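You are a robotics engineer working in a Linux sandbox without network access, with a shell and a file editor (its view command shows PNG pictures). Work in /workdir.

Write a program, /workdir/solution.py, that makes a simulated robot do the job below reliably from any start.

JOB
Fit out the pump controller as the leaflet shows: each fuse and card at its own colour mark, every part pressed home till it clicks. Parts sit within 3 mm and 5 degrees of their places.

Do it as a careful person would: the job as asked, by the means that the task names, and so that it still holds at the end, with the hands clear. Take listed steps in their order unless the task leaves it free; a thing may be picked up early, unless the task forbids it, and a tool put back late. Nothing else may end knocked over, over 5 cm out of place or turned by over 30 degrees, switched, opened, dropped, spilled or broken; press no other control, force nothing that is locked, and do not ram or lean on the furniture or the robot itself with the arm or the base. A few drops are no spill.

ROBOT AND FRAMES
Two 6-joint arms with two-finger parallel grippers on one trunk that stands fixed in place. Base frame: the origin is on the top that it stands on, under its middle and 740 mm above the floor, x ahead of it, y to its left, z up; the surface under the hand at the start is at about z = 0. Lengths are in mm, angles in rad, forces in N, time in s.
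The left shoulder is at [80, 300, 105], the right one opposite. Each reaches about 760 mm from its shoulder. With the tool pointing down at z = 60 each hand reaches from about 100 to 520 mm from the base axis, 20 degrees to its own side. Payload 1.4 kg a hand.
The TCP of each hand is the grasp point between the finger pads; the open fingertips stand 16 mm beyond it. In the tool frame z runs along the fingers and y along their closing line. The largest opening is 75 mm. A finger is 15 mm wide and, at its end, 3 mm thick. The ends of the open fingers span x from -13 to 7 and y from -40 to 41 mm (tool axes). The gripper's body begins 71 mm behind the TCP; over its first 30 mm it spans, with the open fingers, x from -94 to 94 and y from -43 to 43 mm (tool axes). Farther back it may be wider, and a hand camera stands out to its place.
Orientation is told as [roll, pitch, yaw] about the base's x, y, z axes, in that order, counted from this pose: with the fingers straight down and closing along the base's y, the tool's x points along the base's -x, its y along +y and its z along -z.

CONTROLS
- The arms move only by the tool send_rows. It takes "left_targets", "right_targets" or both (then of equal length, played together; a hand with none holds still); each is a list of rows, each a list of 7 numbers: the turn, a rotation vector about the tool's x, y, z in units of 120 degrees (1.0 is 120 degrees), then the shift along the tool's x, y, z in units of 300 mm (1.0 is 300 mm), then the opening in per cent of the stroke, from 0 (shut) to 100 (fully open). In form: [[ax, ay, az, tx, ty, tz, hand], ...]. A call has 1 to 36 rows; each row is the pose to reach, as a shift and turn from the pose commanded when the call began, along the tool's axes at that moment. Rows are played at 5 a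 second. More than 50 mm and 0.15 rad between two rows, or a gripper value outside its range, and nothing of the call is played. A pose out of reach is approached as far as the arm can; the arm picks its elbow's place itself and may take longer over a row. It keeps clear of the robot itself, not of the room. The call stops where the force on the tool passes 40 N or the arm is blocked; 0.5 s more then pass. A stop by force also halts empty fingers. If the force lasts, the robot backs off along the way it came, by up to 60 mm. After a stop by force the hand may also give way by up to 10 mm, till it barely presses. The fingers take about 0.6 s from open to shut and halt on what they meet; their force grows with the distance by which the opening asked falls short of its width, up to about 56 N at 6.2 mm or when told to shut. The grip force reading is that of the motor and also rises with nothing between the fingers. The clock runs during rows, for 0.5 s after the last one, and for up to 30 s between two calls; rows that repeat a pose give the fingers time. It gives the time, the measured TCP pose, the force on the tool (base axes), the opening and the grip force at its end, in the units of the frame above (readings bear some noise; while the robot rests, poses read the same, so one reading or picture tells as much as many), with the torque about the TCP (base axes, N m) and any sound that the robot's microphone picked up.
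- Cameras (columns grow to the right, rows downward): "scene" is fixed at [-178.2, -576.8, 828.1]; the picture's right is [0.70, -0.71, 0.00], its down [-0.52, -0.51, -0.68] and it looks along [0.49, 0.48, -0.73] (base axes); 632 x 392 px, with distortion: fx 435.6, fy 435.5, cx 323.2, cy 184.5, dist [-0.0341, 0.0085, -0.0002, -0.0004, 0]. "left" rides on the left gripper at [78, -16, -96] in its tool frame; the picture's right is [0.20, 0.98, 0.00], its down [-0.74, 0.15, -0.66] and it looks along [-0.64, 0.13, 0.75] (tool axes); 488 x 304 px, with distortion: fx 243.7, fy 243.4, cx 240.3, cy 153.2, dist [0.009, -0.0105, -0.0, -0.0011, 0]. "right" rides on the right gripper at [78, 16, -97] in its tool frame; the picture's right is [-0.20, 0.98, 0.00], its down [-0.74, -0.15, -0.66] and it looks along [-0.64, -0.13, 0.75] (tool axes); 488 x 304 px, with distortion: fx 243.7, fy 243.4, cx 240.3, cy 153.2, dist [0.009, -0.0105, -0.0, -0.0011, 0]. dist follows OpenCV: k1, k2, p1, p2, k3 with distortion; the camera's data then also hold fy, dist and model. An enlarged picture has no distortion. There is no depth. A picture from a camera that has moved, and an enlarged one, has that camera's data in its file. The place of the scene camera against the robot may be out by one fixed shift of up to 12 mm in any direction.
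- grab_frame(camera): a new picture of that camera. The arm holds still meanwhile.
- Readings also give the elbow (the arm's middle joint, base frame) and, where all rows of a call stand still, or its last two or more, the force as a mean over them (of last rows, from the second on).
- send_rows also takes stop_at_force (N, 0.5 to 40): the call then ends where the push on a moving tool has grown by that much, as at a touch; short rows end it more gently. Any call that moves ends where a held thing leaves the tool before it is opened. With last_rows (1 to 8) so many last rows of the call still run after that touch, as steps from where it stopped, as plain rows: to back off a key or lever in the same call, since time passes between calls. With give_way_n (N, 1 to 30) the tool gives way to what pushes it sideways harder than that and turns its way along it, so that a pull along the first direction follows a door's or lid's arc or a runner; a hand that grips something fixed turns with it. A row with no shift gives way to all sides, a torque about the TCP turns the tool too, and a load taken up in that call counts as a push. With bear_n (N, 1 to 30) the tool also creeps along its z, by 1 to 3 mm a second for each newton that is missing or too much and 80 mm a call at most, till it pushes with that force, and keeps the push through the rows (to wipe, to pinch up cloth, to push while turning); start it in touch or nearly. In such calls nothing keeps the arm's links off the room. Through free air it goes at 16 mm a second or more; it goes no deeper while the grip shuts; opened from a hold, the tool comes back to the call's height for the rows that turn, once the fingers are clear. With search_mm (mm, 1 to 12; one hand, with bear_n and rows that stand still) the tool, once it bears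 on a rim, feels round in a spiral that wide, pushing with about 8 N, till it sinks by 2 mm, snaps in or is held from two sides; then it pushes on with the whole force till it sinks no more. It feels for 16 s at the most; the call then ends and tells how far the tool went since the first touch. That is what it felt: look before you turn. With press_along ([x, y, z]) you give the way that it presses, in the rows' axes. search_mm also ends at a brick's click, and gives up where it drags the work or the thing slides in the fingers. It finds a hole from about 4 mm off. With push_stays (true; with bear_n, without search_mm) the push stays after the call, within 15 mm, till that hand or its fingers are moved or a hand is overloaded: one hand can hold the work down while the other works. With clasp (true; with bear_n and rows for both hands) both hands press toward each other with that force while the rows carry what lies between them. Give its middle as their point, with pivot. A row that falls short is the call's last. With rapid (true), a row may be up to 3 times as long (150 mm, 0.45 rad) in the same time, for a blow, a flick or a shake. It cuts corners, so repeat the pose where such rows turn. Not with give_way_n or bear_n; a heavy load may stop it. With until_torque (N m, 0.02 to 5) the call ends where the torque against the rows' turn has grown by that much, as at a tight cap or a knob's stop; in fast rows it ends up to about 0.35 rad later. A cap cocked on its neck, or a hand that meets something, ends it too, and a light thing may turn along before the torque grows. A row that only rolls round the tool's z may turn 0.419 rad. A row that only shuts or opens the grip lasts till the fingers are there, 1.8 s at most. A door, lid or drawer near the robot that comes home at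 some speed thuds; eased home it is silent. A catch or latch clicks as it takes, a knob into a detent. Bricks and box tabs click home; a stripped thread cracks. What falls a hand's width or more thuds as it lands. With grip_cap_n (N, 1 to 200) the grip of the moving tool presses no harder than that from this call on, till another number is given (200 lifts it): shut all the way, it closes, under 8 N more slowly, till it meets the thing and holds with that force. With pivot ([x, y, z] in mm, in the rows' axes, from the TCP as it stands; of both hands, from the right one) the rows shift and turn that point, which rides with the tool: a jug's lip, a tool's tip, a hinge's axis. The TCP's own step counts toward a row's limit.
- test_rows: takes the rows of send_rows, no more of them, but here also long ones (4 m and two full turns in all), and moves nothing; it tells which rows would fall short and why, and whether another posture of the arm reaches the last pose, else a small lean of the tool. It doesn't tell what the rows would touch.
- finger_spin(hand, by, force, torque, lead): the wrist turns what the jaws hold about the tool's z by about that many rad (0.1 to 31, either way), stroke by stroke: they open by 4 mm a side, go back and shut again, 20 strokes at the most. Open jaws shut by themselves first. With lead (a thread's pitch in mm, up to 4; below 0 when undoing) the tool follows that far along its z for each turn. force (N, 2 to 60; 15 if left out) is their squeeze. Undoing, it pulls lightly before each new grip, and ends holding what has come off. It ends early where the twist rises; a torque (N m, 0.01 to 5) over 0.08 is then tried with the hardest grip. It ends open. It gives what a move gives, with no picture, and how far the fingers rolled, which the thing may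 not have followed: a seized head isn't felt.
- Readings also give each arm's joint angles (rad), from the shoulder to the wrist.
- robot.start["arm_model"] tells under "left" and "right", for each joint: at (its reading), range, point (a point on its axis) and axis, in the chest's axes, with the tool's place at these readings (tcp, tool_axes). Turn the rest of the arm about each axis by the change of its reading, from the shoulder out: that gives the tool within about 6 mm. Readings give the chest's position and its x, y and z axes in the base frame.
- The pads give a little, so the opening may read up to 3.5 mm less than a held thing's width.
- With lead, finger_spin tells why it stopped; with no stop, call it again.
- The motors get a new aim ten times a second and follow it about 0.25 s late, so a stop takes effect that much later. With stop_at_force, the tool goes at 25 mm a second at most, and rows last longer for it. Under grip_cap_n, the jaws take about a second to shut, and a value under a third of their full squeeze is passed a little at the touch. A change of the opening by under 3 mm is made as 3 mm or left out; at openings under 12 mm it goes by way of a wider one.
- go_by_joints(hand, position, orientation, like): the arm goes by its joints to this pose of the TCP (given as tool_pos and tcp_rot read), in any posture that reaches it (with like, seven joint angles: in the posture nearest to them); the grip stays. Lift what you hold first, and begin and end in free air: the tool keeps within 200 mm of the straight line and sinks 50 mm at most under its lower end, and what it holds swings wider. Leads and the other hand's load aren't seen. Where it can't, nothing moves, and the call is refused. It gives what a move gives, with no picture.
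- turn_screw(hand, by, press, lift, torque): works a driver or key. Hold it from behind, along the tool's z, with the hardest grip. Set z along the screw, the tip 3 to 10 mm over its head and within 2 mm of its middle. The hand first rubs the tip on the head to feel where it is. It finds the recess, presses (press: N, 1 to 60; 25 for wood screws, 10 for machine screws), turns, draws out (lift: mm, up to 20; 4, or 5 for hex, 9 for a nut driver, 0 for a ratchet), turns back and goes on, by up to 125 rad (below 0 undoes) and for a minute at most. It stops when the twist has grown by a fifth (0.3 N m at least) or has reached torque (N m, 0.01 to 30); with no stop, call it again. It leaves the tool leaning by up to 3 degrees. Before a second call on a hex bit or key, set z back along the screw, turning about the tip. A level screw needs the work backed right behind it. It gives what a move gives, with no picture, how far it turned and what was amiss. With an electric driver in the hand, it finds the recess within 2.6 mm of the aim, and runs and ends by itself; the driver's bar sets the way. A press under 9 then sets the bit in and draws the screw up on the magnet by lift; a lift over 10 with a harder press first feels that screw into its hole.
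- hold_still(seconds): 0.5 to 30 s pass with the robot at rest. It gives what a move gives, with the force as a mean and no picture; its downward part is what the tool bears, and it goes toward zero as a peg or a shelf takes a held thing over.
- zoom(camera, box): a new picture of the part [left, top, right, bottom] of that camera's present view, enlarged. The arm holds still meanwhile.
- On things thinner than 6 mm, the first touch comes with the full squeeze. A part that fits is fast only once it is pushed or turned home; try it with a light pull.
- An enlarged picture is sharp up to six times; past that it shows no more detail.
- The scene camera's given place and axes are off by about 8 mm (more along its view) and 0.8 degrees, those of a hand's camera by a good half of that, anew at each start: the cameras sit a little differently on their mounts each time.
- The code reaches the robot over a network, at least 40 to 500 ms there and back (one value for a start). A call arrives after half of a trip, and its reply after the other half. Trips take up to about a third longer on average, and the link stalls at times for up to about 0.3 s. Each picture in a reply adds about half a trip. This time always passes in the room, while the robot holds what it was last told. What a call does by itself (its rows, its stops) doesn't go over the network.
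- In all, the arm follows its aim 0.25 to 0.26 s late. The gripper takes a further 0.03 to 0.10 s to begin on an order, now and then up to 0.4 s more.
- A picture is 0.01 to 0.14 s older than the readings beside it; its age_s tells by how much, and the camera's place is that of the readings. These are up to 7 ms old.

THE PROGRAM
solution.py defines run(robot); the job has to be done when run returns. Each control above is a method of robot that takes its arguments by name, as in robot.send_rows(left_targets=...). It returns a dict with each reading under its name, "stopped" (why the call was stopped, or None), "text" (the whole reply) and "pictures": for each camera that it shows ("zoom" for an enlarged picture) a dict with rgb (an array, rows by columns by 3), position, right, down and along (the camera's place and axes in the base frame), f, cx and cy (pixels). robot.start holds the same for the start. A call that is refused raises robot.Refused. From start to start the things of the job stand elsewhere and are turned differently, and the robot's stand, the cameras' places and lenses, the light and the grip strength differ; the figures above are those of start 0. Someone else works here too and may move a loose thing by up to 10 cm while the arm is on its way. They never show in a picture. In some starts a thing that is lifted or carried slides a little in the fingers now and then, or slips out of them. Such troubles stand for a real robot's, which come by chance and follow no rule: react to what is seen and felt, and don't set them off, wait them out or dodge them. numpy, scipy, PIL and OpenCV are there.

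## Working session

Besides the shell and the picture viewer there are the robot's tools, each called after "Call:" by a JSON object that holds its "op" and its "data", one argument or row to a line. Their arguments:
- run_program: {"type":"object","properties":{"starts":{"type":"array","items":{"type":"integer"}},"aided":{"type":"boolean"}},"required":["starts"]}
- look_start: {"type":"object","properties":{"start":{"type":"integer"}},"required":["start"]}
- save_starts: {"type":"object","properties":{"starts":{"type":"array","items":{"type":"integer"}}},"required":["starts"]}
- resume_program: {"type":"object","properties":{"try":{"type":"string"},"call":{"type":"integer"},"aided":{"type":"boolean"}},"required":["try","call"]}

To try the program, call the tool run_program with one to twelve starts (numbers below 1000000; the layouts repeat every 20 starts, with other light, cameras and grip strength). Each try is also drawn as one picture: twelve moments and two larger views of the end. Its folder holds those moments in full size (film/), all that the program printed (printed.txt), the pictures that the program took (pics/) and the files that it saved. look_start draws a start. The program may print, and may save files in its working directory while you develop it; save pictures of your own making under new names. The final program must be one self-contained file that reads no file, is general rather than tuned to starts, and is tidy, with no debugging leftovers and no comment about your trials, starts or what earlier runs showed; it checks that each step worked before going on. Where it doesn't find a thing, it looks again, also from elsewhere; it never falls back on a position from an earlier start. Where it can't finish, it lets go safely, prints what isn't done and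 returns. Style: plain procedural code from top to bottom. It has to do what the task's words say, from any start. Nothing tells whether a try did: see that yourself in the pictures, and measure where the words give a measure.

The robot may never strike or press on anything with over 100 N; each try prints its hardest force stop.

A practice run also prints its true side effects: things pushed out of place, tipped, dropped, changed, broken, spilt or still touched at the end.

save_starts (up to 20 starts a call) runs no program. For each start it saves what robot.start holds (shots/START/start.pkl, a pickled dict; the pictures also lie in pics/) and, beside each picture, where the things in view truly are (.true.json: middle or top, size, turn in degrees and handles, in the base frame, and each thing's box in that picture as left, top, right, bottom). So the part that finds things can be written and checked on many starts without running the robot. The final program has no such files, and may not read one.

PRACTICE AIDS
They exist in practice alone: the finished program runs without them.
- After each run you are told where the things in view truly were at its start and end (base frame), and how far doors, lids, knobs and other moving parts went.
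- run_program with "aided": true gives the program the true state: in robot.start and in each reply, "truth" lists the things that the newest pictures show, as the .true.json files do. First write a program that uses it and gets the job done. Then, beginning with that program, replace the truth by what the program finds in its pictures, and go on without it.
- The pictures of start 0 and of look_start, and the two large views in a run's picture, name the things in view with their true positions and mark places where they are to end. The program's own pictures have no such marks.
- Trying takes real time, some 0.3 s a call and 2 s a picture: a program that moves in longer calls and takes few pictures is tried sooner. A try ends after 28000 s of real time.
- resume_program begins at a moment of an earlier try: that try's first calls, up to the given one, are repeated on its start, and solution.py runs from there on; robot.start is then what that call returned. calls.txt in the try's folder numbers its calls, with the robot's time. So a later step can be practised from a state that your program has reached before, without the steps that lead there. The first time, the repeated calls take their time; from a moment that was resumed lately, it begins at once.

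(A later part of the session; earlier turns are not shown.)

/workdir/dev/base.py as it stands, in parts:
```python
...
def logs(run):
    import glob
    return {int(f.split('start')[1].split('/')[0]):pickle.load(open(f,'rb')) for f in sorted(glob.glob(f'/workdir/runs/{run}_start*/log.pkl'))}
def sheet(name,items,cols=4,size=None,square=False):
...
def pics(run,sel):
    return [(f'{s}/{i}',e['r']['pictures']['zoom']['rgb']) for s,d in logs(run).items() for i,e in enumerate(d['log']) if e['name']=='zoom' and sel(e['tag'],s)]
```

View /workdir/v/a.png

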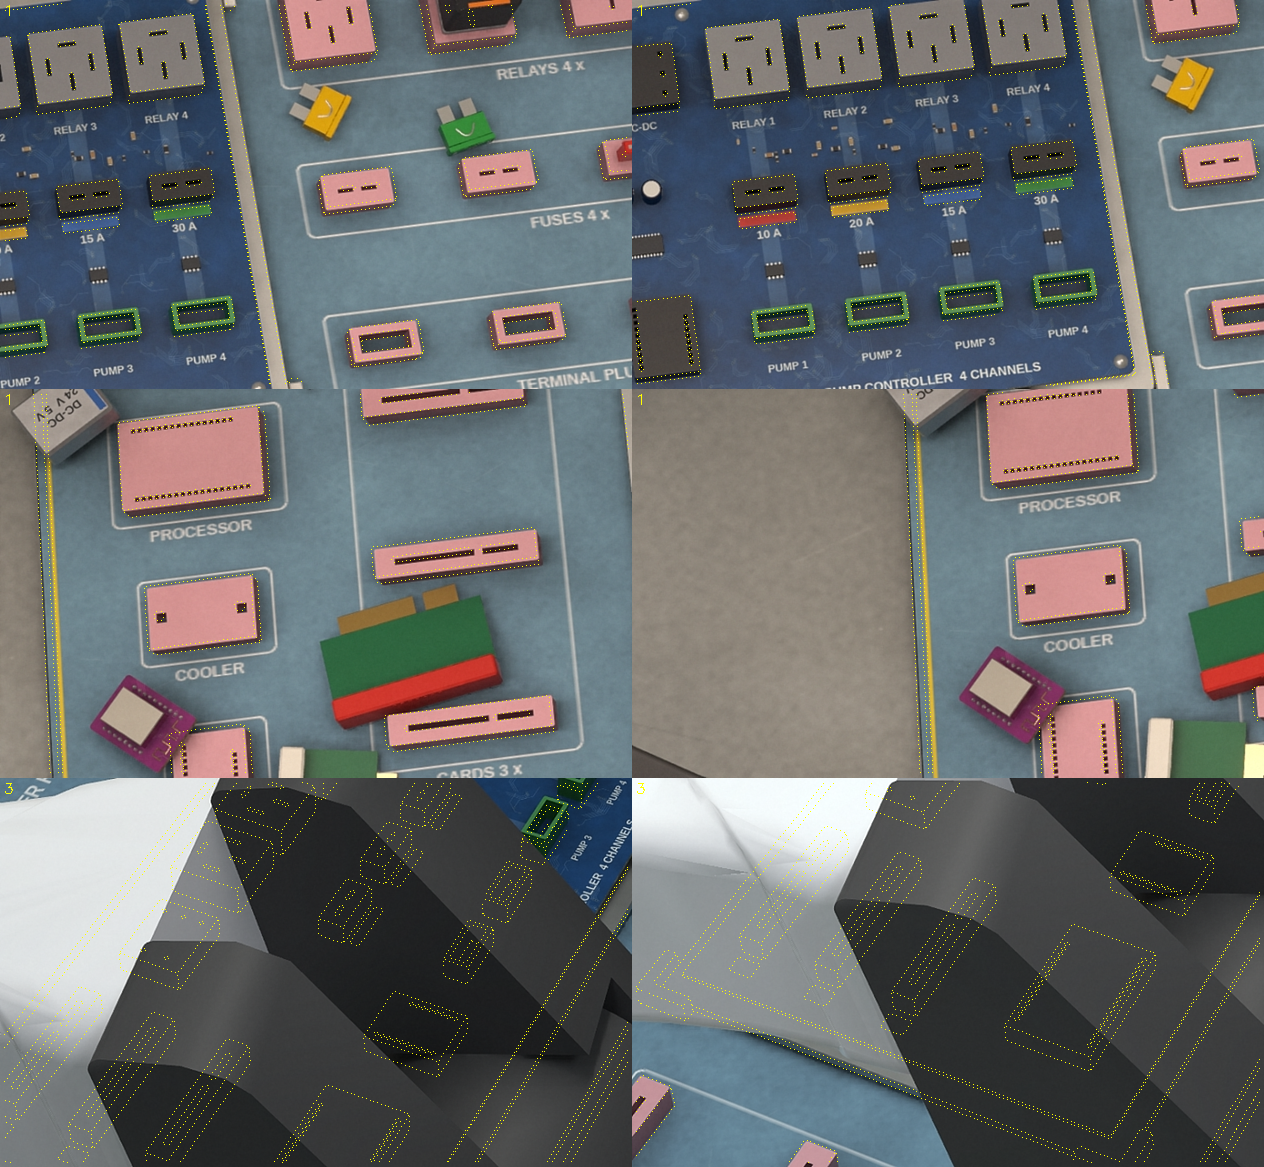

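```bash
cd /workdir; ls; wc -l src/* dev/*.py; cat src/a_geom.py src/c_vision.py
```

```text
dev
pics
runs
shots
solution.py
src
start0
v
   56 src/a_geom.py
  173 src/c_vision.py
  114 dev/base.py
   50 dev/model0.py
   15 dev/ortho.py
   17 dev/vis.py
  425 total
import itertools

import cv2
import numpy as np
from scipy.spatial.transform import Rotation

EX, EY, EZ = np.eye(3)
DOWN = np.diag([-1.0, 1.0, -1.0])
DEG = np.pi / 180


# ---------------------------------------------------------------- rigid motions

def turn(vector):
    return cv2.Rodrigues(np.asarray(vector, float))[0]


def turn_vector(matrix):
    return Rotation.from_matrix(matrix[..., :3, :3]).as_rotvec()


def pose(rotation=np.eye(3), place=(0, 0, 0)):
    T = np.eye(4)
    T[:3, :3] = rotation
    T[:3, 3] = place
    return T


def shift(x, y=None, z=None):
    return pose(place=x if y is None else (x, y, z))


def inverse(T):
    out = np.zeros_like(T)
    out[..., :3, :3] = np.swapaxes(T[..., :3, :3], -1, -2)
    out[..., :3, 3] = -(out[..., :3, :3] @ T[..., :3, 3:])[..., 0]
    out[..., 3, 3] = 1
    return out


def apply(T, points):
    return points @ np.swapaxes(T[..., :3, :3], -1, -2) + (T[:3, 3] if T.ndim == 2 else T[..., None, :3, 3])


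def about(point, vector):
    R = turn(vector)
    return pose(R, point - R @ point)


def unit(v):
    return v / (np.linalg.norm(v, axis=-1, keepdims=True) + 1e-12)


def gap(A, B, point=np.zeros(3)):
    """Distance (mm) at a body point and angle (degrees) between two poses."""
    return np.linalg.norm(apply(A, point) - apply(B, point)), np.linalg.norm(turn_vector(inverse(A) @ B)) / DEG
# ---------------------------------------------------------------- drawing the models into a view

CORNERS = np.array(list(itertools.product((0, 1), repeat=3)))
EDGES = np.array([(a, b) for a in range(8) for b in range(a) if np.abs(CORNERS[a] - CORNERS[b]).sum() == 1])


def solid(rows):
    lo = np.array([row[1] for row in rows], float)
    hi = np.array([row[2] for row in rows], float)
    corners = lo[:, None] + CORNERS * (hi - lo)[:, None]
    hard = (hi - lo).min(1) > 0.2
    ends = corners[:, EDGES].reshape(-1, 2, 3)
    owner = np.repeat(np.arange(len(rows)), 12)
    thin = (hi - lo).argmin(1)[owner]
    keep = hard[owner] | (np.tile(CORNERS[EDGES].min(1), (len(rows), 1))[np.arange(len(owner)), thin] == 1)
    return dict(lo=lo, hi=hi, corners=corners, hard=hard, ends=ends[keep], owner=owner[keep],
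                colour=np.array([list(COLOURS).index(row[0]) for row in rows]),
                middle=(lo.min(0) + hi.max(0)) / 2, size=hi.max(0) - lo.min(0))


def project(view, points):
    """Pixels of points that are given in the camera's frame."""
    return points[..., :2] * (view["f"] / np.maximum(points[..., 2:], 1.0)) + view["c"]


def cast(view, scene, pixels):
    """What each pixel's ray meets first. A scene is a list of (model, pose in the camera's frame)."""
    n = len(pixels)
    rays = np.c_[(pixels - view["c"]) / view["f"], np.ones(n)]
    hit = dict(depth=np.full(n, 1e5), thing=np.full(n, -1), box=np.zeros(n, int), colour=np.full(n, TABLE),
               normal=np.zeros((n, 3)), face=np.zeros(n, int))
    if n == 0:
        return hit
    first, last = pixels.min(0), pixels.max(0)
    for index, (model, T) in enumerate(scene):
        corners = apply(T, model["corners"])
        flat = project(view, corners)
        low, high = flat.min(1), flat.max(1)
        behind = corners[..., 2].min(1) < 1
        low[behind], high[behind] = -1e5, 1e5
        boxes = np.flatnonzero((corners[..., 2].max(1) > 1) & (low <= last).all(1) & (high >= first).all(1))
        if len(boxes) == 0:
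            continue
        u, v = pixels[:, :1], pixels[:, 1:]
        ray, box = np.nonzero((u >= low[boxes, 0]) & (u <= high[boxes, 0]) & (v >= low[boxes, 1]) & (v <= high[boxes, 1]))
        box = boxes[box]
        origin = -T[:3, :3].T @ T[:3, 3]
        slope = (1 / (rays @ T[:3, :3] + 1e-12))[ray]
        a, b = (model["lo"] - origin)[box] * slope, (model["hi"] - origin)[box] * slope
        enter, leave = np.minimum(a, b), np.maximum(a, b)
        depth = np.maximum(np.maximum(enter[:, 0], enter[:, 1]), enter[:, 2])
        out = np.minimum(np.minimum(leave[:, 0], leave[:, 1]), leave[:, 2])
        good = np.flatnonzero((depth < out) & (depth > 0) & (depth < hit["depth"][ray]))
        good = good[np.argsort(-depth[good])]
        r, axis = ray[good], enter[good].argmax(1)
        sign = -np.sign(slope[good, axis])
        hit["depth"][r], hit["thing"][r], hit["box"][r] = depth[good], index, box[good]
        hit["colour"][r], hit["face"][r] = model["colour"][box[good]], 2 * axis + (sign > 0)
        hit["normal"][r] = T[:3, :3].T[axis] * sign[:, None]
    return hit


def shaded(view, hit):
    """The colour that a ray's surface is expected to have."""
    up = np.where(hit["thing"] < 0, 1.0, hit["normal"] @ view["up"])
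    return ALBEDO[hit["colour"]] * (0.62 + 0.38 * np.maximum(up, -0.3))[:, None]


def outline(view, scene, index, spacing):
    """Points on the visible edges of one thing, with the colours that are expected on either side."""
    model, T = scene[index]
    ends = apply(T, model["ends"])
    a, b = ends[:, 0], ends[:, 1]
    height, width = view["rgb"].shape[:2]
    t0, t1 = np.zeros(len(a)), np.ones(len(a))
    for side in ((view["f"], 0, view["c"][0] - 3), (-view["f"], 0, width - 4 - view["c"][0]),
                 (0, view["f"], view["c"][1] - 3), (0, -view["f"], height - 4 - view["c"][1])):
        da, db = a @ side, b @ side
        cut = da / (da - db + 1e-9)
        t0 = np.where(da < 0, np.maximum(t0, np.where(db < 0, 2, cut)), t0)
        t1 = np.where(db < 0, np.minimum(t1, cut), t1)
    a, b = a + (b - a) * t0[:, None], a + (b - a) * t1[:, None]
    run = project(view, b) - project(view, a)
    length = np.where(t1 > t0, np.linalg.norm(run, axis=1), 0)
    count = np.where(length > 3, np.maximum(length // spacing, 1), 0).astype(int)
    edge = np.repeat(np.arange(len(a)), count)
    part = (np.arange(len(edge)) - (np.cumsum(count) - count)[edge] + 0.5) / count[edge]
    part = part * a[edge, 2] / (part * a[edge, 2] + (1 - part) * b[edge, 2])
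    points = a[edge] + (b - a)[edge] * part[:, None]
    pixels, across = project(view, points), unit(run)[edge][:, ::-1] * (1, -1)
    hit = cast(view, scene, np.r_[pixels - across * 1.2, pixels + across * 1.2])
    n = len(edge)
    own = ((hit["thing"] == index) & (hit["box"] == np.tile(model["owner"][edge], 2))).reshape(2, n)
    offset = (hit["depth"].reshape(2, n) - points[:, 2]) / (points[:, 2] / view["f"])
    colour, normal = hit["colour"].reshape(2, n), hit["normal"].reshape(2, n, 3)
    crease = (normal[0] * normal[1]).sum(1) < 0.9
    keep = (own & (np.abs(offset) < 6)).any(0) & (offset > -6).all(0) & ((colour[0] != colour[1]) | crease)
    keep &= (colour != HIDDEN).all(0)
    expected = shaded(view, hit).reshape(2, n, 3)
    return dict(points=apply(inverse(T), points[keep]), pixels=pixels[keep], across=across[keep],
                before=expected[0, keep], after=expected[1, keep], edge=edge[keep])


def sample(image, pixels):
    flat = pixels.reshape(len(pixels), -1, 2).astype(np.float32)
    return cv2.remap(image, flat, None, cv2.INTER_LINEAR, borderMode=cv2.BORDER_REPLICATE).reshape(*pixels.shape[:-1], -1)


def match_edges(view, line, reach):
    """For each outline point: how far across it the picture shows the edge, and how clearly."""
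    steps = np.arange(-reach - 2, reach + 3)
    along = line["across"][:, ::-1] * (1, -1)
    grid = (line["pixels"][:, None, None] + steps[:, None, None] * line["across"][:, None, None]
            + np.array([-1.5, 0, 1.5])[:, None] * along[:, None, None])
    profile = sample(view["image"], grid).mean(2)
    change = (profile[:, 2:] - profile[:, :-2]) / (profile[:, 2:] + profile[:, :-2] + 0.5).mean(2, keepdims=True) ** 0.5
    size = np.linalg.norm(change, axis=2)
    expected = line["after"] - line["before"]
    sure = np.clip(np.linalg.norm(expected, axis=1) / 0.3 - 0.4, 0, 1)[:, None]
    agree = (unit(change) * unit(expected)[:, None]).sum(2)
    peak = (size[:, 1:-1] >= size[:, :-2]) & (size[:, 1:-1] > size[:, 2:])
    clear = (size / (size + 0.06) * (1 - sure * np.clip(0.8 - agree, 0, 1)))[:, 1:-1] * peak
    best = (clear * np.exp(-0.5 * (steps[2:-2] / (0.5 + reach)) ** 2)).argmax(1)
    rows = np.arange(len(best))
    left, mid, right = size[rows, best], size[rows, best + 1], size[rows, best + 2]
    fine = np.clip(0.5 * (right - left) / np.maximum(2 * mid - left - right, 1e-6), -0.5, 0.5)
    return steps[2:-2][best] + fine, clear[rows, best]


def edge_rows(view, T, line, pivot):
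    """How the outline's points move across it as the thing turns about a pivot and shifts, in its own axes."""
    points = apply(T, line["points"])
    pull = np.c_[line["across"], -(line["across"] * points[:, :2]).sum(1) / points[:, 2]] * (view["f"] / points[:, 2:])
    pull = pull @ T[:3, :3]
    return np.c_[np.cross(line["points"] - pivot, pull), pull]


def nudge(T, step, pivot):
    return T @ shift(step[3:]) @ about(pivot, step[:3])


def robust_step(rows, offsets, weights, reach, prior, drift):
    """The step that best explains the matched edges, weighed against a prior information matrix."""
    step = np.zeros(6)
    for scale in (reach, reach / 2 + 0.2, reach / 3 + 0.3, reach / 4 + 0.3):
        w = weights / (1 + ((offsets - rows @ step) / scale) ** 2) ** 2
        info = rows.T @ (rows * w[:, None]) / (0.5 + reach / 4) ** 2
        step = np.linalg.solve(info + prior, rows.T @ (w * offsets) / (0.5 + reach / 4) ** 2 - prior @ drift)
    return step, info


def fit_edges(shots, model, T, prior, reaches, pivot, anchor=None, spacing=7):
    """Refine a thing's pose. A shot is (view, camera pose, the other things in the camera's frame)."""
    anchor = T if anchor is None else anchor
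    support, info, count = 0.0, np.zeros((6, 6)), 0
    for reach in reaches:
        rows, offsets, weights = [], [], []
        for view, camera, others in shots:
            local = inverse(camera) @ T
            line = outline(view, [(model, local)] + others, 0, spacing)
            if len(line["pixels"]):
                offset, clear = match_edges(view, line, reach)
                rows.append(edge_rows(view, local, line, pivot))
                offsets.append(offset)
                weights.append(clear ** 2)
        if not rows:
            return dict(T=T, support=0.0, info=np.zeros((6, 6)), count=0)
        rows, offsets, weights = np.concatenate(rows), np.concatenate(offsets), np.concatenate(weights)
        moved = inverse(anchor) @ T
        step, info = robust_step(rows, offsets, weights, reach, prior, np.r_[turn_vector(moved), apply(moved, pivot) - pivot])
        T = nudge(T, step, pivot)
        support, count = np.mean(np.sqrt(weights) * np.exp(-0.5 * ((offsets - rows @ step) / 1.2) ** 2)), len(offsets)
    return dict(T=T, support=support, info=info, count=count)
```

```bash
cd /workdir; cat dev/base.py dev/model0.py dev/vis.py; ls runs runs/007* 
```

```text
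import numpy as np, cv2, time, pickle, os, sys
from scipy.spatial.transform import Rotation as Rot
DOWN=np.diag([-1.,1,-1])
def rv(v): return cv2.Rodrigues(np.asarray(v,float))[0]
def vr(R): return Rot.from_matrix(R).as_rotvec()
def pose(R=None,p=(0,0,0)):
    T=np.eye(4)
    if R is not None: T[:3,:3]=R
    T[:3,3]=p
    return T
def inv(T):
    return pose(T[:3,:3].T,-T[:3,:3].T@T[:3,3])
def rpy(r): return Rot.from_euler('xyz',r).as_matrix()@DOWN
def tool(r,h): return pose(rpy(r[h+'_tcp_rot']),r[h+'_tool_pos'])
J=[0,1,3,4,5,6]
def joints(r,h): return np.array(r[h+'_joint angles'])[J]
def arm_of(start,h):
    m=start['arm_model'][h]; c=np.array([0,0,105.])
    ax=np.array(m['axis'])[J]; ax/=np.linalg.norm(ax,axis=1)[:,None]
    U,_,V=np.linalg.svd(np.array(m['tool_axes']).T)
    return dict(at=np.array(m['at'])[J],pt=np.array(m['point'])[J]+c,ax=ax,rng=np.array(m['range'])[J],T=pose(U@V,np.array(m['tcp'])+c))
def fk(a,q,jac=False):
    T=np.eye(4); A=[];P=[]
    for i in range(6):
        A.append(T[:3,:3]@a['ax'][i]);P.append(T[:3,:3]@a['pt'][i]+T[:3,3])
        R=rv(a['ax'][i]*(q[i]-a['at'][i]))
        T=T@pose(R,a['pt'][i]-R@a['pt'][i])
    T=T@a['T']
    if jac:
        A=np.array(A);P=np.array(P)
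        return T,np.vstack([np.cross(A,T[:3,3]-P).T,A.T])
    return T
def ik(a,T,q0):
    q=np.array(q0,float)
    for it in range(60):
        F,Jm=fk(a,q,True)
        e=np.r_[T[:3,3]-F[:3,3],200*vr(T[:3,:3]@F[:3,:3].T)]
        if np.abs(e).max()<1e-3: break
        Jm[3:]*=200
        d=np.linalg.solve(Jm.T@Jm+4*np.eye(6),Jm.T@e)
        q+=d*min(1,0.3/np.abs(d).max())
    ok=np.abs(e).max()<0.1 and np.all(q>a['rng'][:,0]+.01) and np.all(q<a['rng'][:,1]-.01)
    return q,ok
def look(p,yaw=0,pitch=0,roll=0):
    return pose(rv([0,0,np.radians(yaw)])@rv([0,-np.radians(pitch),0])@rv([np.radians(roll),0,0])@DOWN,p)
class Bot:
    def __init__(s,robot):
        s.r=robot; s.last=robot.start; s.log=[]
        s.arm={h:arm_of(robot.start,h) for h in('left','right')} if 'arm_model' in robot.start else pickle.load(open('/workdir/dev/arms.pkl','rb'))
        s.cmd={h:tool(robot.start,h) for h in s.arm}; s.open={h:100 for h in s.arm}
        s.q={h:joints(robot.start,h) for h in s.arm}
    def call(s,name,tag='',**k):
        t=time.time()
        r=getattr(s.r,name)(**k)
        if 'time_s' in r: s.last=r
        s.log.append(dict(name=name,tag=tag,args=k,r=r,state={a:b for a,b in s.last.items() if a not in('pictures','text','truth','arm_model')},cmd={h:c.copy() for h,c in s.cmd.items()},wall=time.time()-t))
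        return r
    def sync(s,h,T):
        s.cmd[h]=T.copy()
        r=s.call('go_by_joints',hand=h,position=list(T[:3,3]),orientation=list(Rot.from_matrix(T[:3,:3]@DOWN).as_euler('xyz')))
        if r['stopped']: print('STOP',r['stopped']); s.cmd[h]=tool(r,h)
        s.q[h]=ik(s.arm[h],s.cmd[h],joints(r,h))[0]
        return r
    def rows(s,h,Ts,opening=None,tag='',**k):
        if opening is not None: s.open[h]=opening
        for i in range(0,len(Ts),36):
            C=inv(s.cmd[h]); rows=[]
            for T in Ts[i:i+36]:
                D=C@T; rows.append([*map(float,vr(D[:3,:3])/np.radians(120)),*map(float,D[:3,3]/300),float(s.open[h])])
            s.cmd[h]=T.copy()
            r=s.call('send_rows',tag,**{h+'_targets':rows},**k)
            if r['stopped']: print('STOP',r['stopped']); s.cmd[h]=tool(r,h); break
        s.q[h]=ik(s.arm[h],s.cmd[h],s.q[h])[0]
        return r
    def line(s,h,T,step=40,**k):
        C=s.cmd[h]; D=inv(C)@T; w=vr(D[:3,:3])
        n=int(max(np.linalg.norm(D[:3,3])/step,np.linalg.norm(w)/0.13))+1
        return s.rows(h,[C@pose(rv(w*u),D[:3,3]*u) for u in np.arange(1,n+1)/n],**k)
    def go(s,h,T,**k):
        q1,ok=ik(s.arm[h],T,s.q[h])
        if not ok: print('unreachable',h,T[:3,3],q1.round(2)); return None
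        q0=s.q[h]; n=1
        while True:
            Ts=[fk(s.arm[h],q0+(q1-q0)*u) for u in np.arange(n+1)/n]
            Ds=[inv(a)@b for a,b in zip(Ts,Ts[1:])]
            if max(np.linalg.norm(D[:3,3]) for D in Ds)<42 and max(np.linalg.norm(vr(D[:3,:3])) for D in Ds)<0.13: break
            n+=1
        return s.rows(h,Ts[1:],**k)
    def zoom(s,cam,box,tag=''):
        return s.call('zoom',tag,camera=cam,box=[float(b) for b in box])['pictures']['zoom']
    def zoom_at(s,cam,P,span,tag=''):
        if cam=='scene': p=s.r.start['pictures']['scene']; c=pose(np.array([p['right'],p['down'],p['along']]).T,p['position']); W,H=632,392
        else:
            p=s.r.start['pictures'][cam]; c=tool(s.last,cam)@inv(tool(s.r.start,cam))@pose(np.array([p['right'],p['down'],p['along']]).T,p['position']); W,H=488,304
        x=inv(c)@np.r_[P,1]; u=p['cx']+p['f']*x[0]/x[2]; v=p['cy']+p['f']*x[1]/x[2]
        w=np.clip(span*p['f']/x[2],W/6,W); hh=w*H/W
        u=np.clip(u,w/2,W-w/2); v=np.clip(v,hh/2,H-hh/2)
        return s.zoom(cam,[u-w/2,v-hh/2,u+w/2,v+hh/2],tag)
    def save(s,name='log.pkl'):
        pickle.dump(dict(start=s.r.start,log=s.log),open(name,'wb'))
def logs(run):
    import glob
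    return {int(f.split('start')[1].split('/')[0]):pickle.load(open(f,'rb')) for f in sorted(glob.glob(f'/workdir/runs/{run}_start*/log.pkl'))}
def sheet(name,items,cols=4,size=None,square=False):
    ims=[]
    for lab,im in items:
        im=im[:,:,::-1].copy(); h,w=im.shape[:2]
        if square: im=im[:,(w-h)//2:(w+h)//2]
        im=cv2.resize(im,size or items[0][1].shape[1::-1],interpolation=cv2.INTER_AREA)
        cv2.putText(im,str(lab),(3,15),0,.5,(0,255,255),1); ims.append(im)
    while len(ims)%cols: ims.append(ims[0]*0)
    cv2.imwrite(name,np.vstack([np.hstack(ims[i:i+cols]) for i in range(0,len(ims),cols)]))
def pics(run,sel):
    return [(f'{s}/{i}',e['r']['pictures']['zoom']['rgb']) for s,d in logs(run).items() for i,e in enumerate(d['log']) if e['name']=='zoom' and sel(e['tag'],s)]
COLOURS={'table':(.52,.52,.50),'mat':(.38,.53,.62),'pcb':(.16,.28,.50),'pink':(.88,.62,.66),'black':(.17,.17,.17),'hole':(.04,.04,.04),
 'grey':(.52,.52,.54),'steel':(.68,.68,.66),'white':(.88,.88,.85),'green':(.28,.62,.28),'red':(.85,.2,.17),'yellow':(.88,.7,.17),'blue':(.16,.36,.75),
 'card':(.15,.42,.24),'gold':(.7,.55,.2),'purple':(.45,.14,.42),'orange':(.9,.45,.15),'maroon':(.3,.18,.2),'hidden':(.15,.15,.15)}
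ALBEDO=np.array(list(COLOURS.values())); TABLE=0; HIDDEN=len(COLOURS)-1
def block(c,x,y,sx,sy,z0,z1): return [(c,(x-sx/2,y-sy/2,z0),(x+sx/2,y+sy/2,z1))]
def paint(c,x,y,sx,sy,z): return block(c,x,y,sx,sy,z,z+0.03)
def frame(c,x,y,sx,sy,w,z0,z1,r=0):
    return sum([block(c,x+s*(sx-w)/2,y,w,sy-2*r,z0,z1)+block(c,x,y+s*(sy-w)/2,sx-2*r,w,z0,z1) for s in(-1,1)],[])
P0=dict(matx=45,matsx=329,matsy=768,ylx=321.5,yly=761.5,ylw=1.6,
 plx=184,ply=304,plz=11,pcx=170,pcy=290,pcz=17,pct=1.6,brx=194,bry=314,brw=4.5,brl=20,brz=16,
 cy=97,cx0=66.5,cx1=35.5,cx2=4.5,csx=9,csy=60,cz=26,c1y=8.7,c1l=30.7,c2y=-16.8,c2l=13.7,cw=2.4,cmy=133,cmx=9,cms=7,
 dx=54,dy=29.6,dsx=25,dsy=32,dz=26,dh=1.8,dhy=11,dh1=5,dh2=8,
 y0=-14.5,pitch=36,rx=55,rs=29,rz=30,rl=7,rw=1.7,ra=8.5,rb=8.5,rc=-7,
 fx=2,fsx=10.5,fsy=24,fz=26,fh=4.6,fl=6,fw=1.7,fmx=-7,fmsx=4,fmsy=22,
 tx=-50,tsx=10.3,tsy=23,tz=26,tw=1.8,
 px=-50,py=97,psx=33,psy=52,pz=25,ph=1.7,phx=14,pp=2.54,
 wx=-50,wy=31.5,wsx=30,wsy=25,wz=25,why=9.5,
 hz=18,hy0=-192,hy1=-247.5,hy2=-303,hy3=-358.5,hrx=65,hrs=33,hfx=-5,hfsx=13,hfsy=27,htx=-67,htsx=13,htsy=26,htw=3,
 hcy=222,hcx0=66,hcx1=1,hcx2=-66,hcsx=12,hcsy=63,
 hdx=115,hdy=321,hdsx=28,hdsy=35,hpx=52,hpy=321,hpsx=36,hpsy=55,hkx=-10,hky=321,hksx=25,hksy=41,hwx=-73,hwy=321,hwsx=33,hwsy=28,kh=3.6,khy=15.5,khx=0)
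def holes(p,kind,x,y,z,c):
    if kind=='card': L=[(0,p['c1y'],p['cw'],p['c1l']),(0,p['c2y'],p['cw'],p['c2l'])]
    if kind=='converter': L=[(s*p['dh1'],p['dhy'],p['dh'],p['dh']) for s in(-1,1)]+[(s*p['dh2'],-p['dhy'],p['dh'],p['dh']) for s in(-1,0,1)]
    if kind=='relay': L=[(p['ra'],0,p['rw'],p['rl']),(0,p['rb'],p['rl'],p['rw']),(0,-p['rb'],p['rl'],p['rw']),(p['rc'],0,p['rl'],p['rw'])]
    if kind=='fuse': L=[(0,s*p['fh'],p['fw'],p['fl']) for s in(-1,1)]
    if kind=='processor': L=[(s*p['phx'],(8.5-i)*p['pp'],p['ph'],p['ph']) for s,n in((1,16),(-1,18)) for i in range(n)]
    if kind=='wireless': L=[((i-4.5)*p['pp'],s*p['why'],p['ph'],p['ph']) for s,n in((1,10),(-1,8)) for i in range(n)]
    if kind=='cooler': L=[(p['khx']*s,s*p['khy'],p['kh'],p['kh']) for s in(-1,1)]
    return sum([paint(c,x+a,y+b,sx,sy,z) for a,b,sx,sy in L],[])
def kit(p):
    R=block('black',p['matx'],0,p['matsx'],p['matsy'],0,7.9)+paint('mat',p['matx'],0,p['matsx'],p['matsy'],7.94)+frame('yellow',p['matx'],0,p['ylx'],p['yly'],p['ylw'],8,8.03,5)
    R+=block('steel',0,0,p['plx'],p['ply'],8,p['plz'])+block('pcb',0,0,p['pcx'],p['pcy'],p['pcz']-p['pct'],p['pcz'])
    for a in(-1,1):
        for b in(-1,1):
            R+=block('white',a*(p['brx']-p['brw'])/2,b*(p['bry']-p['brl'])/2,p['brw'],p['brl'],8,p['brz'])+block('white',a*(p['brx']-p['brl'])/2,b*(p['bry']-p['brw'])/2,p['brl'],p['brw'],8,p['brz'])
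    z=p['pcz']
    def sock(c,kind,x,y,sx,sy,z0,z1): return block(c,x,y,sx,sy,z0,z1)+holes(p,kind,x,y,z1,'maroon' if c=='pink' else 'hole')
    for i,c in enumerate(('red','white','yellow')):
        R+=sock('black','card',p[f'cx{i}'],p['cy'],p['csx'],p['csy'],z,p['cz'])+paint(c,p[f'cx{i}'],p['cmy'],p['cmx'],p['cms'],z)
        R+=sock('pink','card',p[f'hcx{i}'],p['hcy'],p['hcsx'],p['hcsy'],8,p['hz'])
    for i,c in enumerate(('red','yellow','blue','green')):
        y=p['y0']-i*p['pitch']; hy=p[f'hy{i}']
        R+=sock('grey','relay',p['rx'],y,p['rs'],p['rs'],z,p['rz'])+sock('black','fuse',p['fx'],y,p['fsx'],p['fsy'],z,p['fz'])+paint(c,p['fmx'],y,p['fmsx'],p['fmsy'],z)
        R+=frame('green',p['tx'],y,p['tsx'],p['tsy'],p['tw'],z,p['tz'])
        R+=sock('pink','relay',p['hrx'],hy,p['hrs'],p['hrs'],8,p['hz'])+sock('pink','fuse',p['hfx'],hy,p['hfsx'],p['hfsy'],8,p['hz'])+frame('pink',p['htx'],hy,p['htsx'],p['htsy'],p['htw'],8,p['hz'])
    for k,kind in(('d','converter'),('p','processor'),('w','wireless')):
        R+=sock('black',kind,p[k+'x'],p[k+'y'],p[k+'sx'],p[k+'sy'],z,p[k+'z'])
    for k,kind in(('d','converter'),('p','processor'),('w','wireless'),('k','cooler')):
        R+=sock('pink',kind,p['h'+k+'x'],p['h'+k+'y'],p['h'+k+'sx'],p['h'+k+'sy'],8,p['hz'])
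    return R
import sys; sys.path.insert(0,'/workdir/dev')
from base import logs,sheet,pickle,time,tool,joints
for f in ('src/a_geom.py','dev/model0.py','src/c_vision.py'): exec(compile(open('/workdir/'+f).read(),f,'exec'))
np.set_printoptions(precision=2,suppress=True,linewidth=200)
YM={1:50,3:-50,7:-50,17:-50}
def mkview(p,ym,gain=None):
    C=pose(np.array([p['right'],p['down'],p['along']]).T,p['position']-[330,ym,0]); U,_,V=np.linalg.svd(C[:3,:3]); C[:3,:3]=U@V
    im=cv2.GaussianBlur(p['rgb'].astype(np.float32)/255,(0,0),0.7)
    return dict(rgb=p['rgb'],image=im,f=p['f'],c=np.array([p['cx'],p['cy']]),given=C,up=C[2,:3].copy())
def draw(view,scene,S=1,idx=(0,)):
    im=cv2.resize(view['rgb'],None,fx=S,fy=S,interpolation=cv2.INTER_CUBIC)
    for i in idx:
        for u,v in outline(view,scene,i,3/S+1)['pixels']: im[int((v+.5)*S),int((u+.5)*S)]=(255,255,0) if i==0 else (255,0,255)
    return im
def render(view,scene,step=1):
    h,w=view['rgb'].shape[:2]; g=np.mgrid[0:h:step,0:w:step]; px=np.c_[g[1].ravel(),g[0].ravel()].astype(float)
    return np.concatenate([shaded(view,cast(view,scene,px[i:i+8000])) for i in range(0,len(px),8000)]).reshape(*g[0].shape,3).astype(np.float32)
runs:
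002_start1
003_start7
005_start7
006_start1
006_start17
006_start3
006_start7
007_start1
007_start17
007_start3
007_start7

runs/007_start1:
calls.txt
film
film.png
log.pkl
pics
printed.txt
solution.py

runs/007_start17:
calls.txt
film
film.png
log.pkl
pics
printed.txt
solution.py

runs/007_start3:
calls.txt
film
film.png
log.pkl
pics
printed.txt
solution.py

runs/007_start7:
calls.txt
film
film.png
log.pkl
pics
printed.txt
solution.py
```

```bash
cd /workdir; ls v | head -80; cat dev/ortho.py; python -c "
import sys; sys.path.insert(0,'dev')
from base import *
for run in ('005','006','007'):
  for s,d in logs(run).items():
    print(run,s,[(i,e['tag']) for i,e in enumerate(d['log']) if e['name'] in('zoom','grab_frame') and not e['tag'].startswith('part')][:100]) if s==7 else None
"
```

```text
a.png
b.png
c.png
sc0.png
sc1.png
sc2.png
sc3.png
import sys; sys.path.insert(0,'/workdir/dev')
from base import *
L=logs('007'); YM={1:50,3:-50,7:-50,17:-50}
def given(s):
    p=L[s]['start']['pictures']['scene']; return pose(np.array([p['right'],p['down'],p['along']]).T,p['position']-[330,YM[s],0])
def ortho(s,C,x1,y1,w,h,z,S,gain=1.3):
    out=np.zeros((int(h*S),int(w*S),3),np.float32); W=np.zeros(out.shape[:2],np.float32)
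    A=np.array([[0,-1/S,x1],[-1/S,0,y1],[0,0,z],[0,0,1]])
    for e in L[s]['log']:
        if e['tag']=='tile':
            p=e['r']['pictures']['zoom']; H=np.array([[p['f'],0,p['cx']],[0,p['f'],p['cy']],[0,0,1]])@inv(C)[:3]@A
            w=np.outer(np.hanning(389),np.hanning(632)).astype(np.float32)+1e-4
            ww=cv2.warpPerspective(w,H,out.shape[1::-1],flags=cv2.WARP_INVERSE_MAP|cv2.INTER_LINEAR)
            out+=cv2.warpPerspective(p['rgb'].astype(np.float32),H,out.shape[1::-1],flags=cv2.WARP_INVERSE_MAP|cv2.INTER_CUBIC,borderMode=cv2.BORDER_REPLICATE)*ww[...,None]; W+=ww
    return np.clip(out/(W[...,None]+1e-9)*gain,0,255)[:,:,::-1].astype(np.uint8).copy()
005 7 [(60, 'full'), (62, 'full'), (64, 'full'), (66, 'full'), (68, 'full'), (70, 'full'), (72, 'full'), (74, 'full'), (76, 'full'), (78, 'full'), (80, 'full')]
006 7 [(2, 'clear'), (20, 'finger left 100'), (21, 'fingerz left 100'), (23, 'finger left 60'), (24, 'fingerz left 60'), (26, 'finger left 30'), (27, 'fingerz left 30'), (29, 'finger left 0'), (30, 'fingerz left 0'), (33, 'finger right 100'), (34, 'fingerz right 100'), (36, 'finger right 60'), (37, 'fingerz right 60'), (39, 'finger right 30'), (40, 'fingerz right 30'), (42, 'finger right 0'), (43, 'fingerz right 0'), (46, 'near:converter module'), (47, 'full'), (49, 'near:converter module'), (50, 'full'), (53, 'near:processor module'), (54, 'full'), (56, 'near:processor module'), (57, 'full'), (60, 'near:red blade fuse'), (61, 'full'), (63, 'near:red blade fuse'), (64, 'full'), (67, 'near:yellow blade fuse'), (68, 'full'), (70, 'near:yellow blade fuse'), (71, 'full'), (74, 'near:blue blade fuse'), (75, 'full'), (77, 'near:blue blade fuse'), (78, 'full'), (81, 'near:green blade fuse'), (82, 'full'), (84, 'near:green blade fuse'), (85, 'full'), (88, 'near:terminal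 plug'), (89, 'full'), (91, 'near:terminal plug'), (92, 'full'), (95, 'near:cube relay'), (96, 'full'), (98, 'near:cube relay'), (99, 'full'), (102, 'near:red output card'), (103, 'full'), (105, 'near:red output card'), (106, 'full')]
007 7 [(4, 'tile'), (5, 'tile'), (6, 'tile'), (7, 'tile'), (8, 'tile'), (9, 'tile'), (10, 'tile'), (11, 'tile'), (12, 'tile'), (13, 'tile'), (14, 'tile'), (15, 'tile'), (16, 'tile'), (17, 'tile'), (18, 'tile'), (19, 'tile'), (20, 'tile'), (21, 'tile'), (22, 'tile'), (23, 'tile'), (24, 'tile'), (25, 'tile'), (26, 'tile'), (27, 'tile'), (28, 'tile'), (29, 'tile'), (30, 'tile'), (31, 'tile'), (32, 'tile'), (33, 'tile'), (34, 'tile'), (35, 'tile'), (36, 'tile'), (37, 'tile'), (38, 'tile'), (39, 'tile'), (40, 'clear'), (59, 'grip'), (60, 'gripz'), (62, 'grip'), (63, 'gripz'), (65, 'grip'), (66, 'gripz'), (68, 'grip'), (69, 'gripz'), (71, 'grip'), (72, 'gripz'), (78, 'near:processor module'), (79, 'full'), (81, 'near:processor module'), (82, 'full')]
```

View /workdir/start0/pics/000_scene.png

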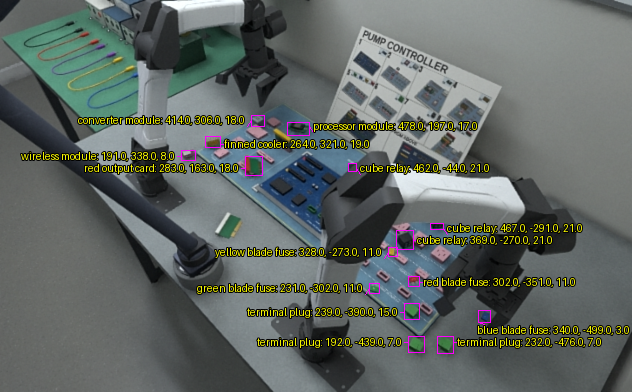

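```bash
cd /workdir; python -c "
import sys; sys.path.insert(0,'dev')
from base import *
it=pics('006',lambda t,s:t.startswith('near') and s in(7,3) and any(k in t for k in('fuse',)))
print(len(it)); sheet('v/a.png',it[:16],4,(488,308))
it=pics('006',lambda t,s:t.startswith('near') and s in(7,3,17) and any(k in t for k in('plug','relay')))
print(len(it)); sheet('v/b.png',it[:16],4,(488,308))
it=pics('007',lambda t,s:t.startswith('near'))
print(len(it)); sheet('v/c.png',it[:20],4,(488,308))
"
```

```text
14
16
21
```

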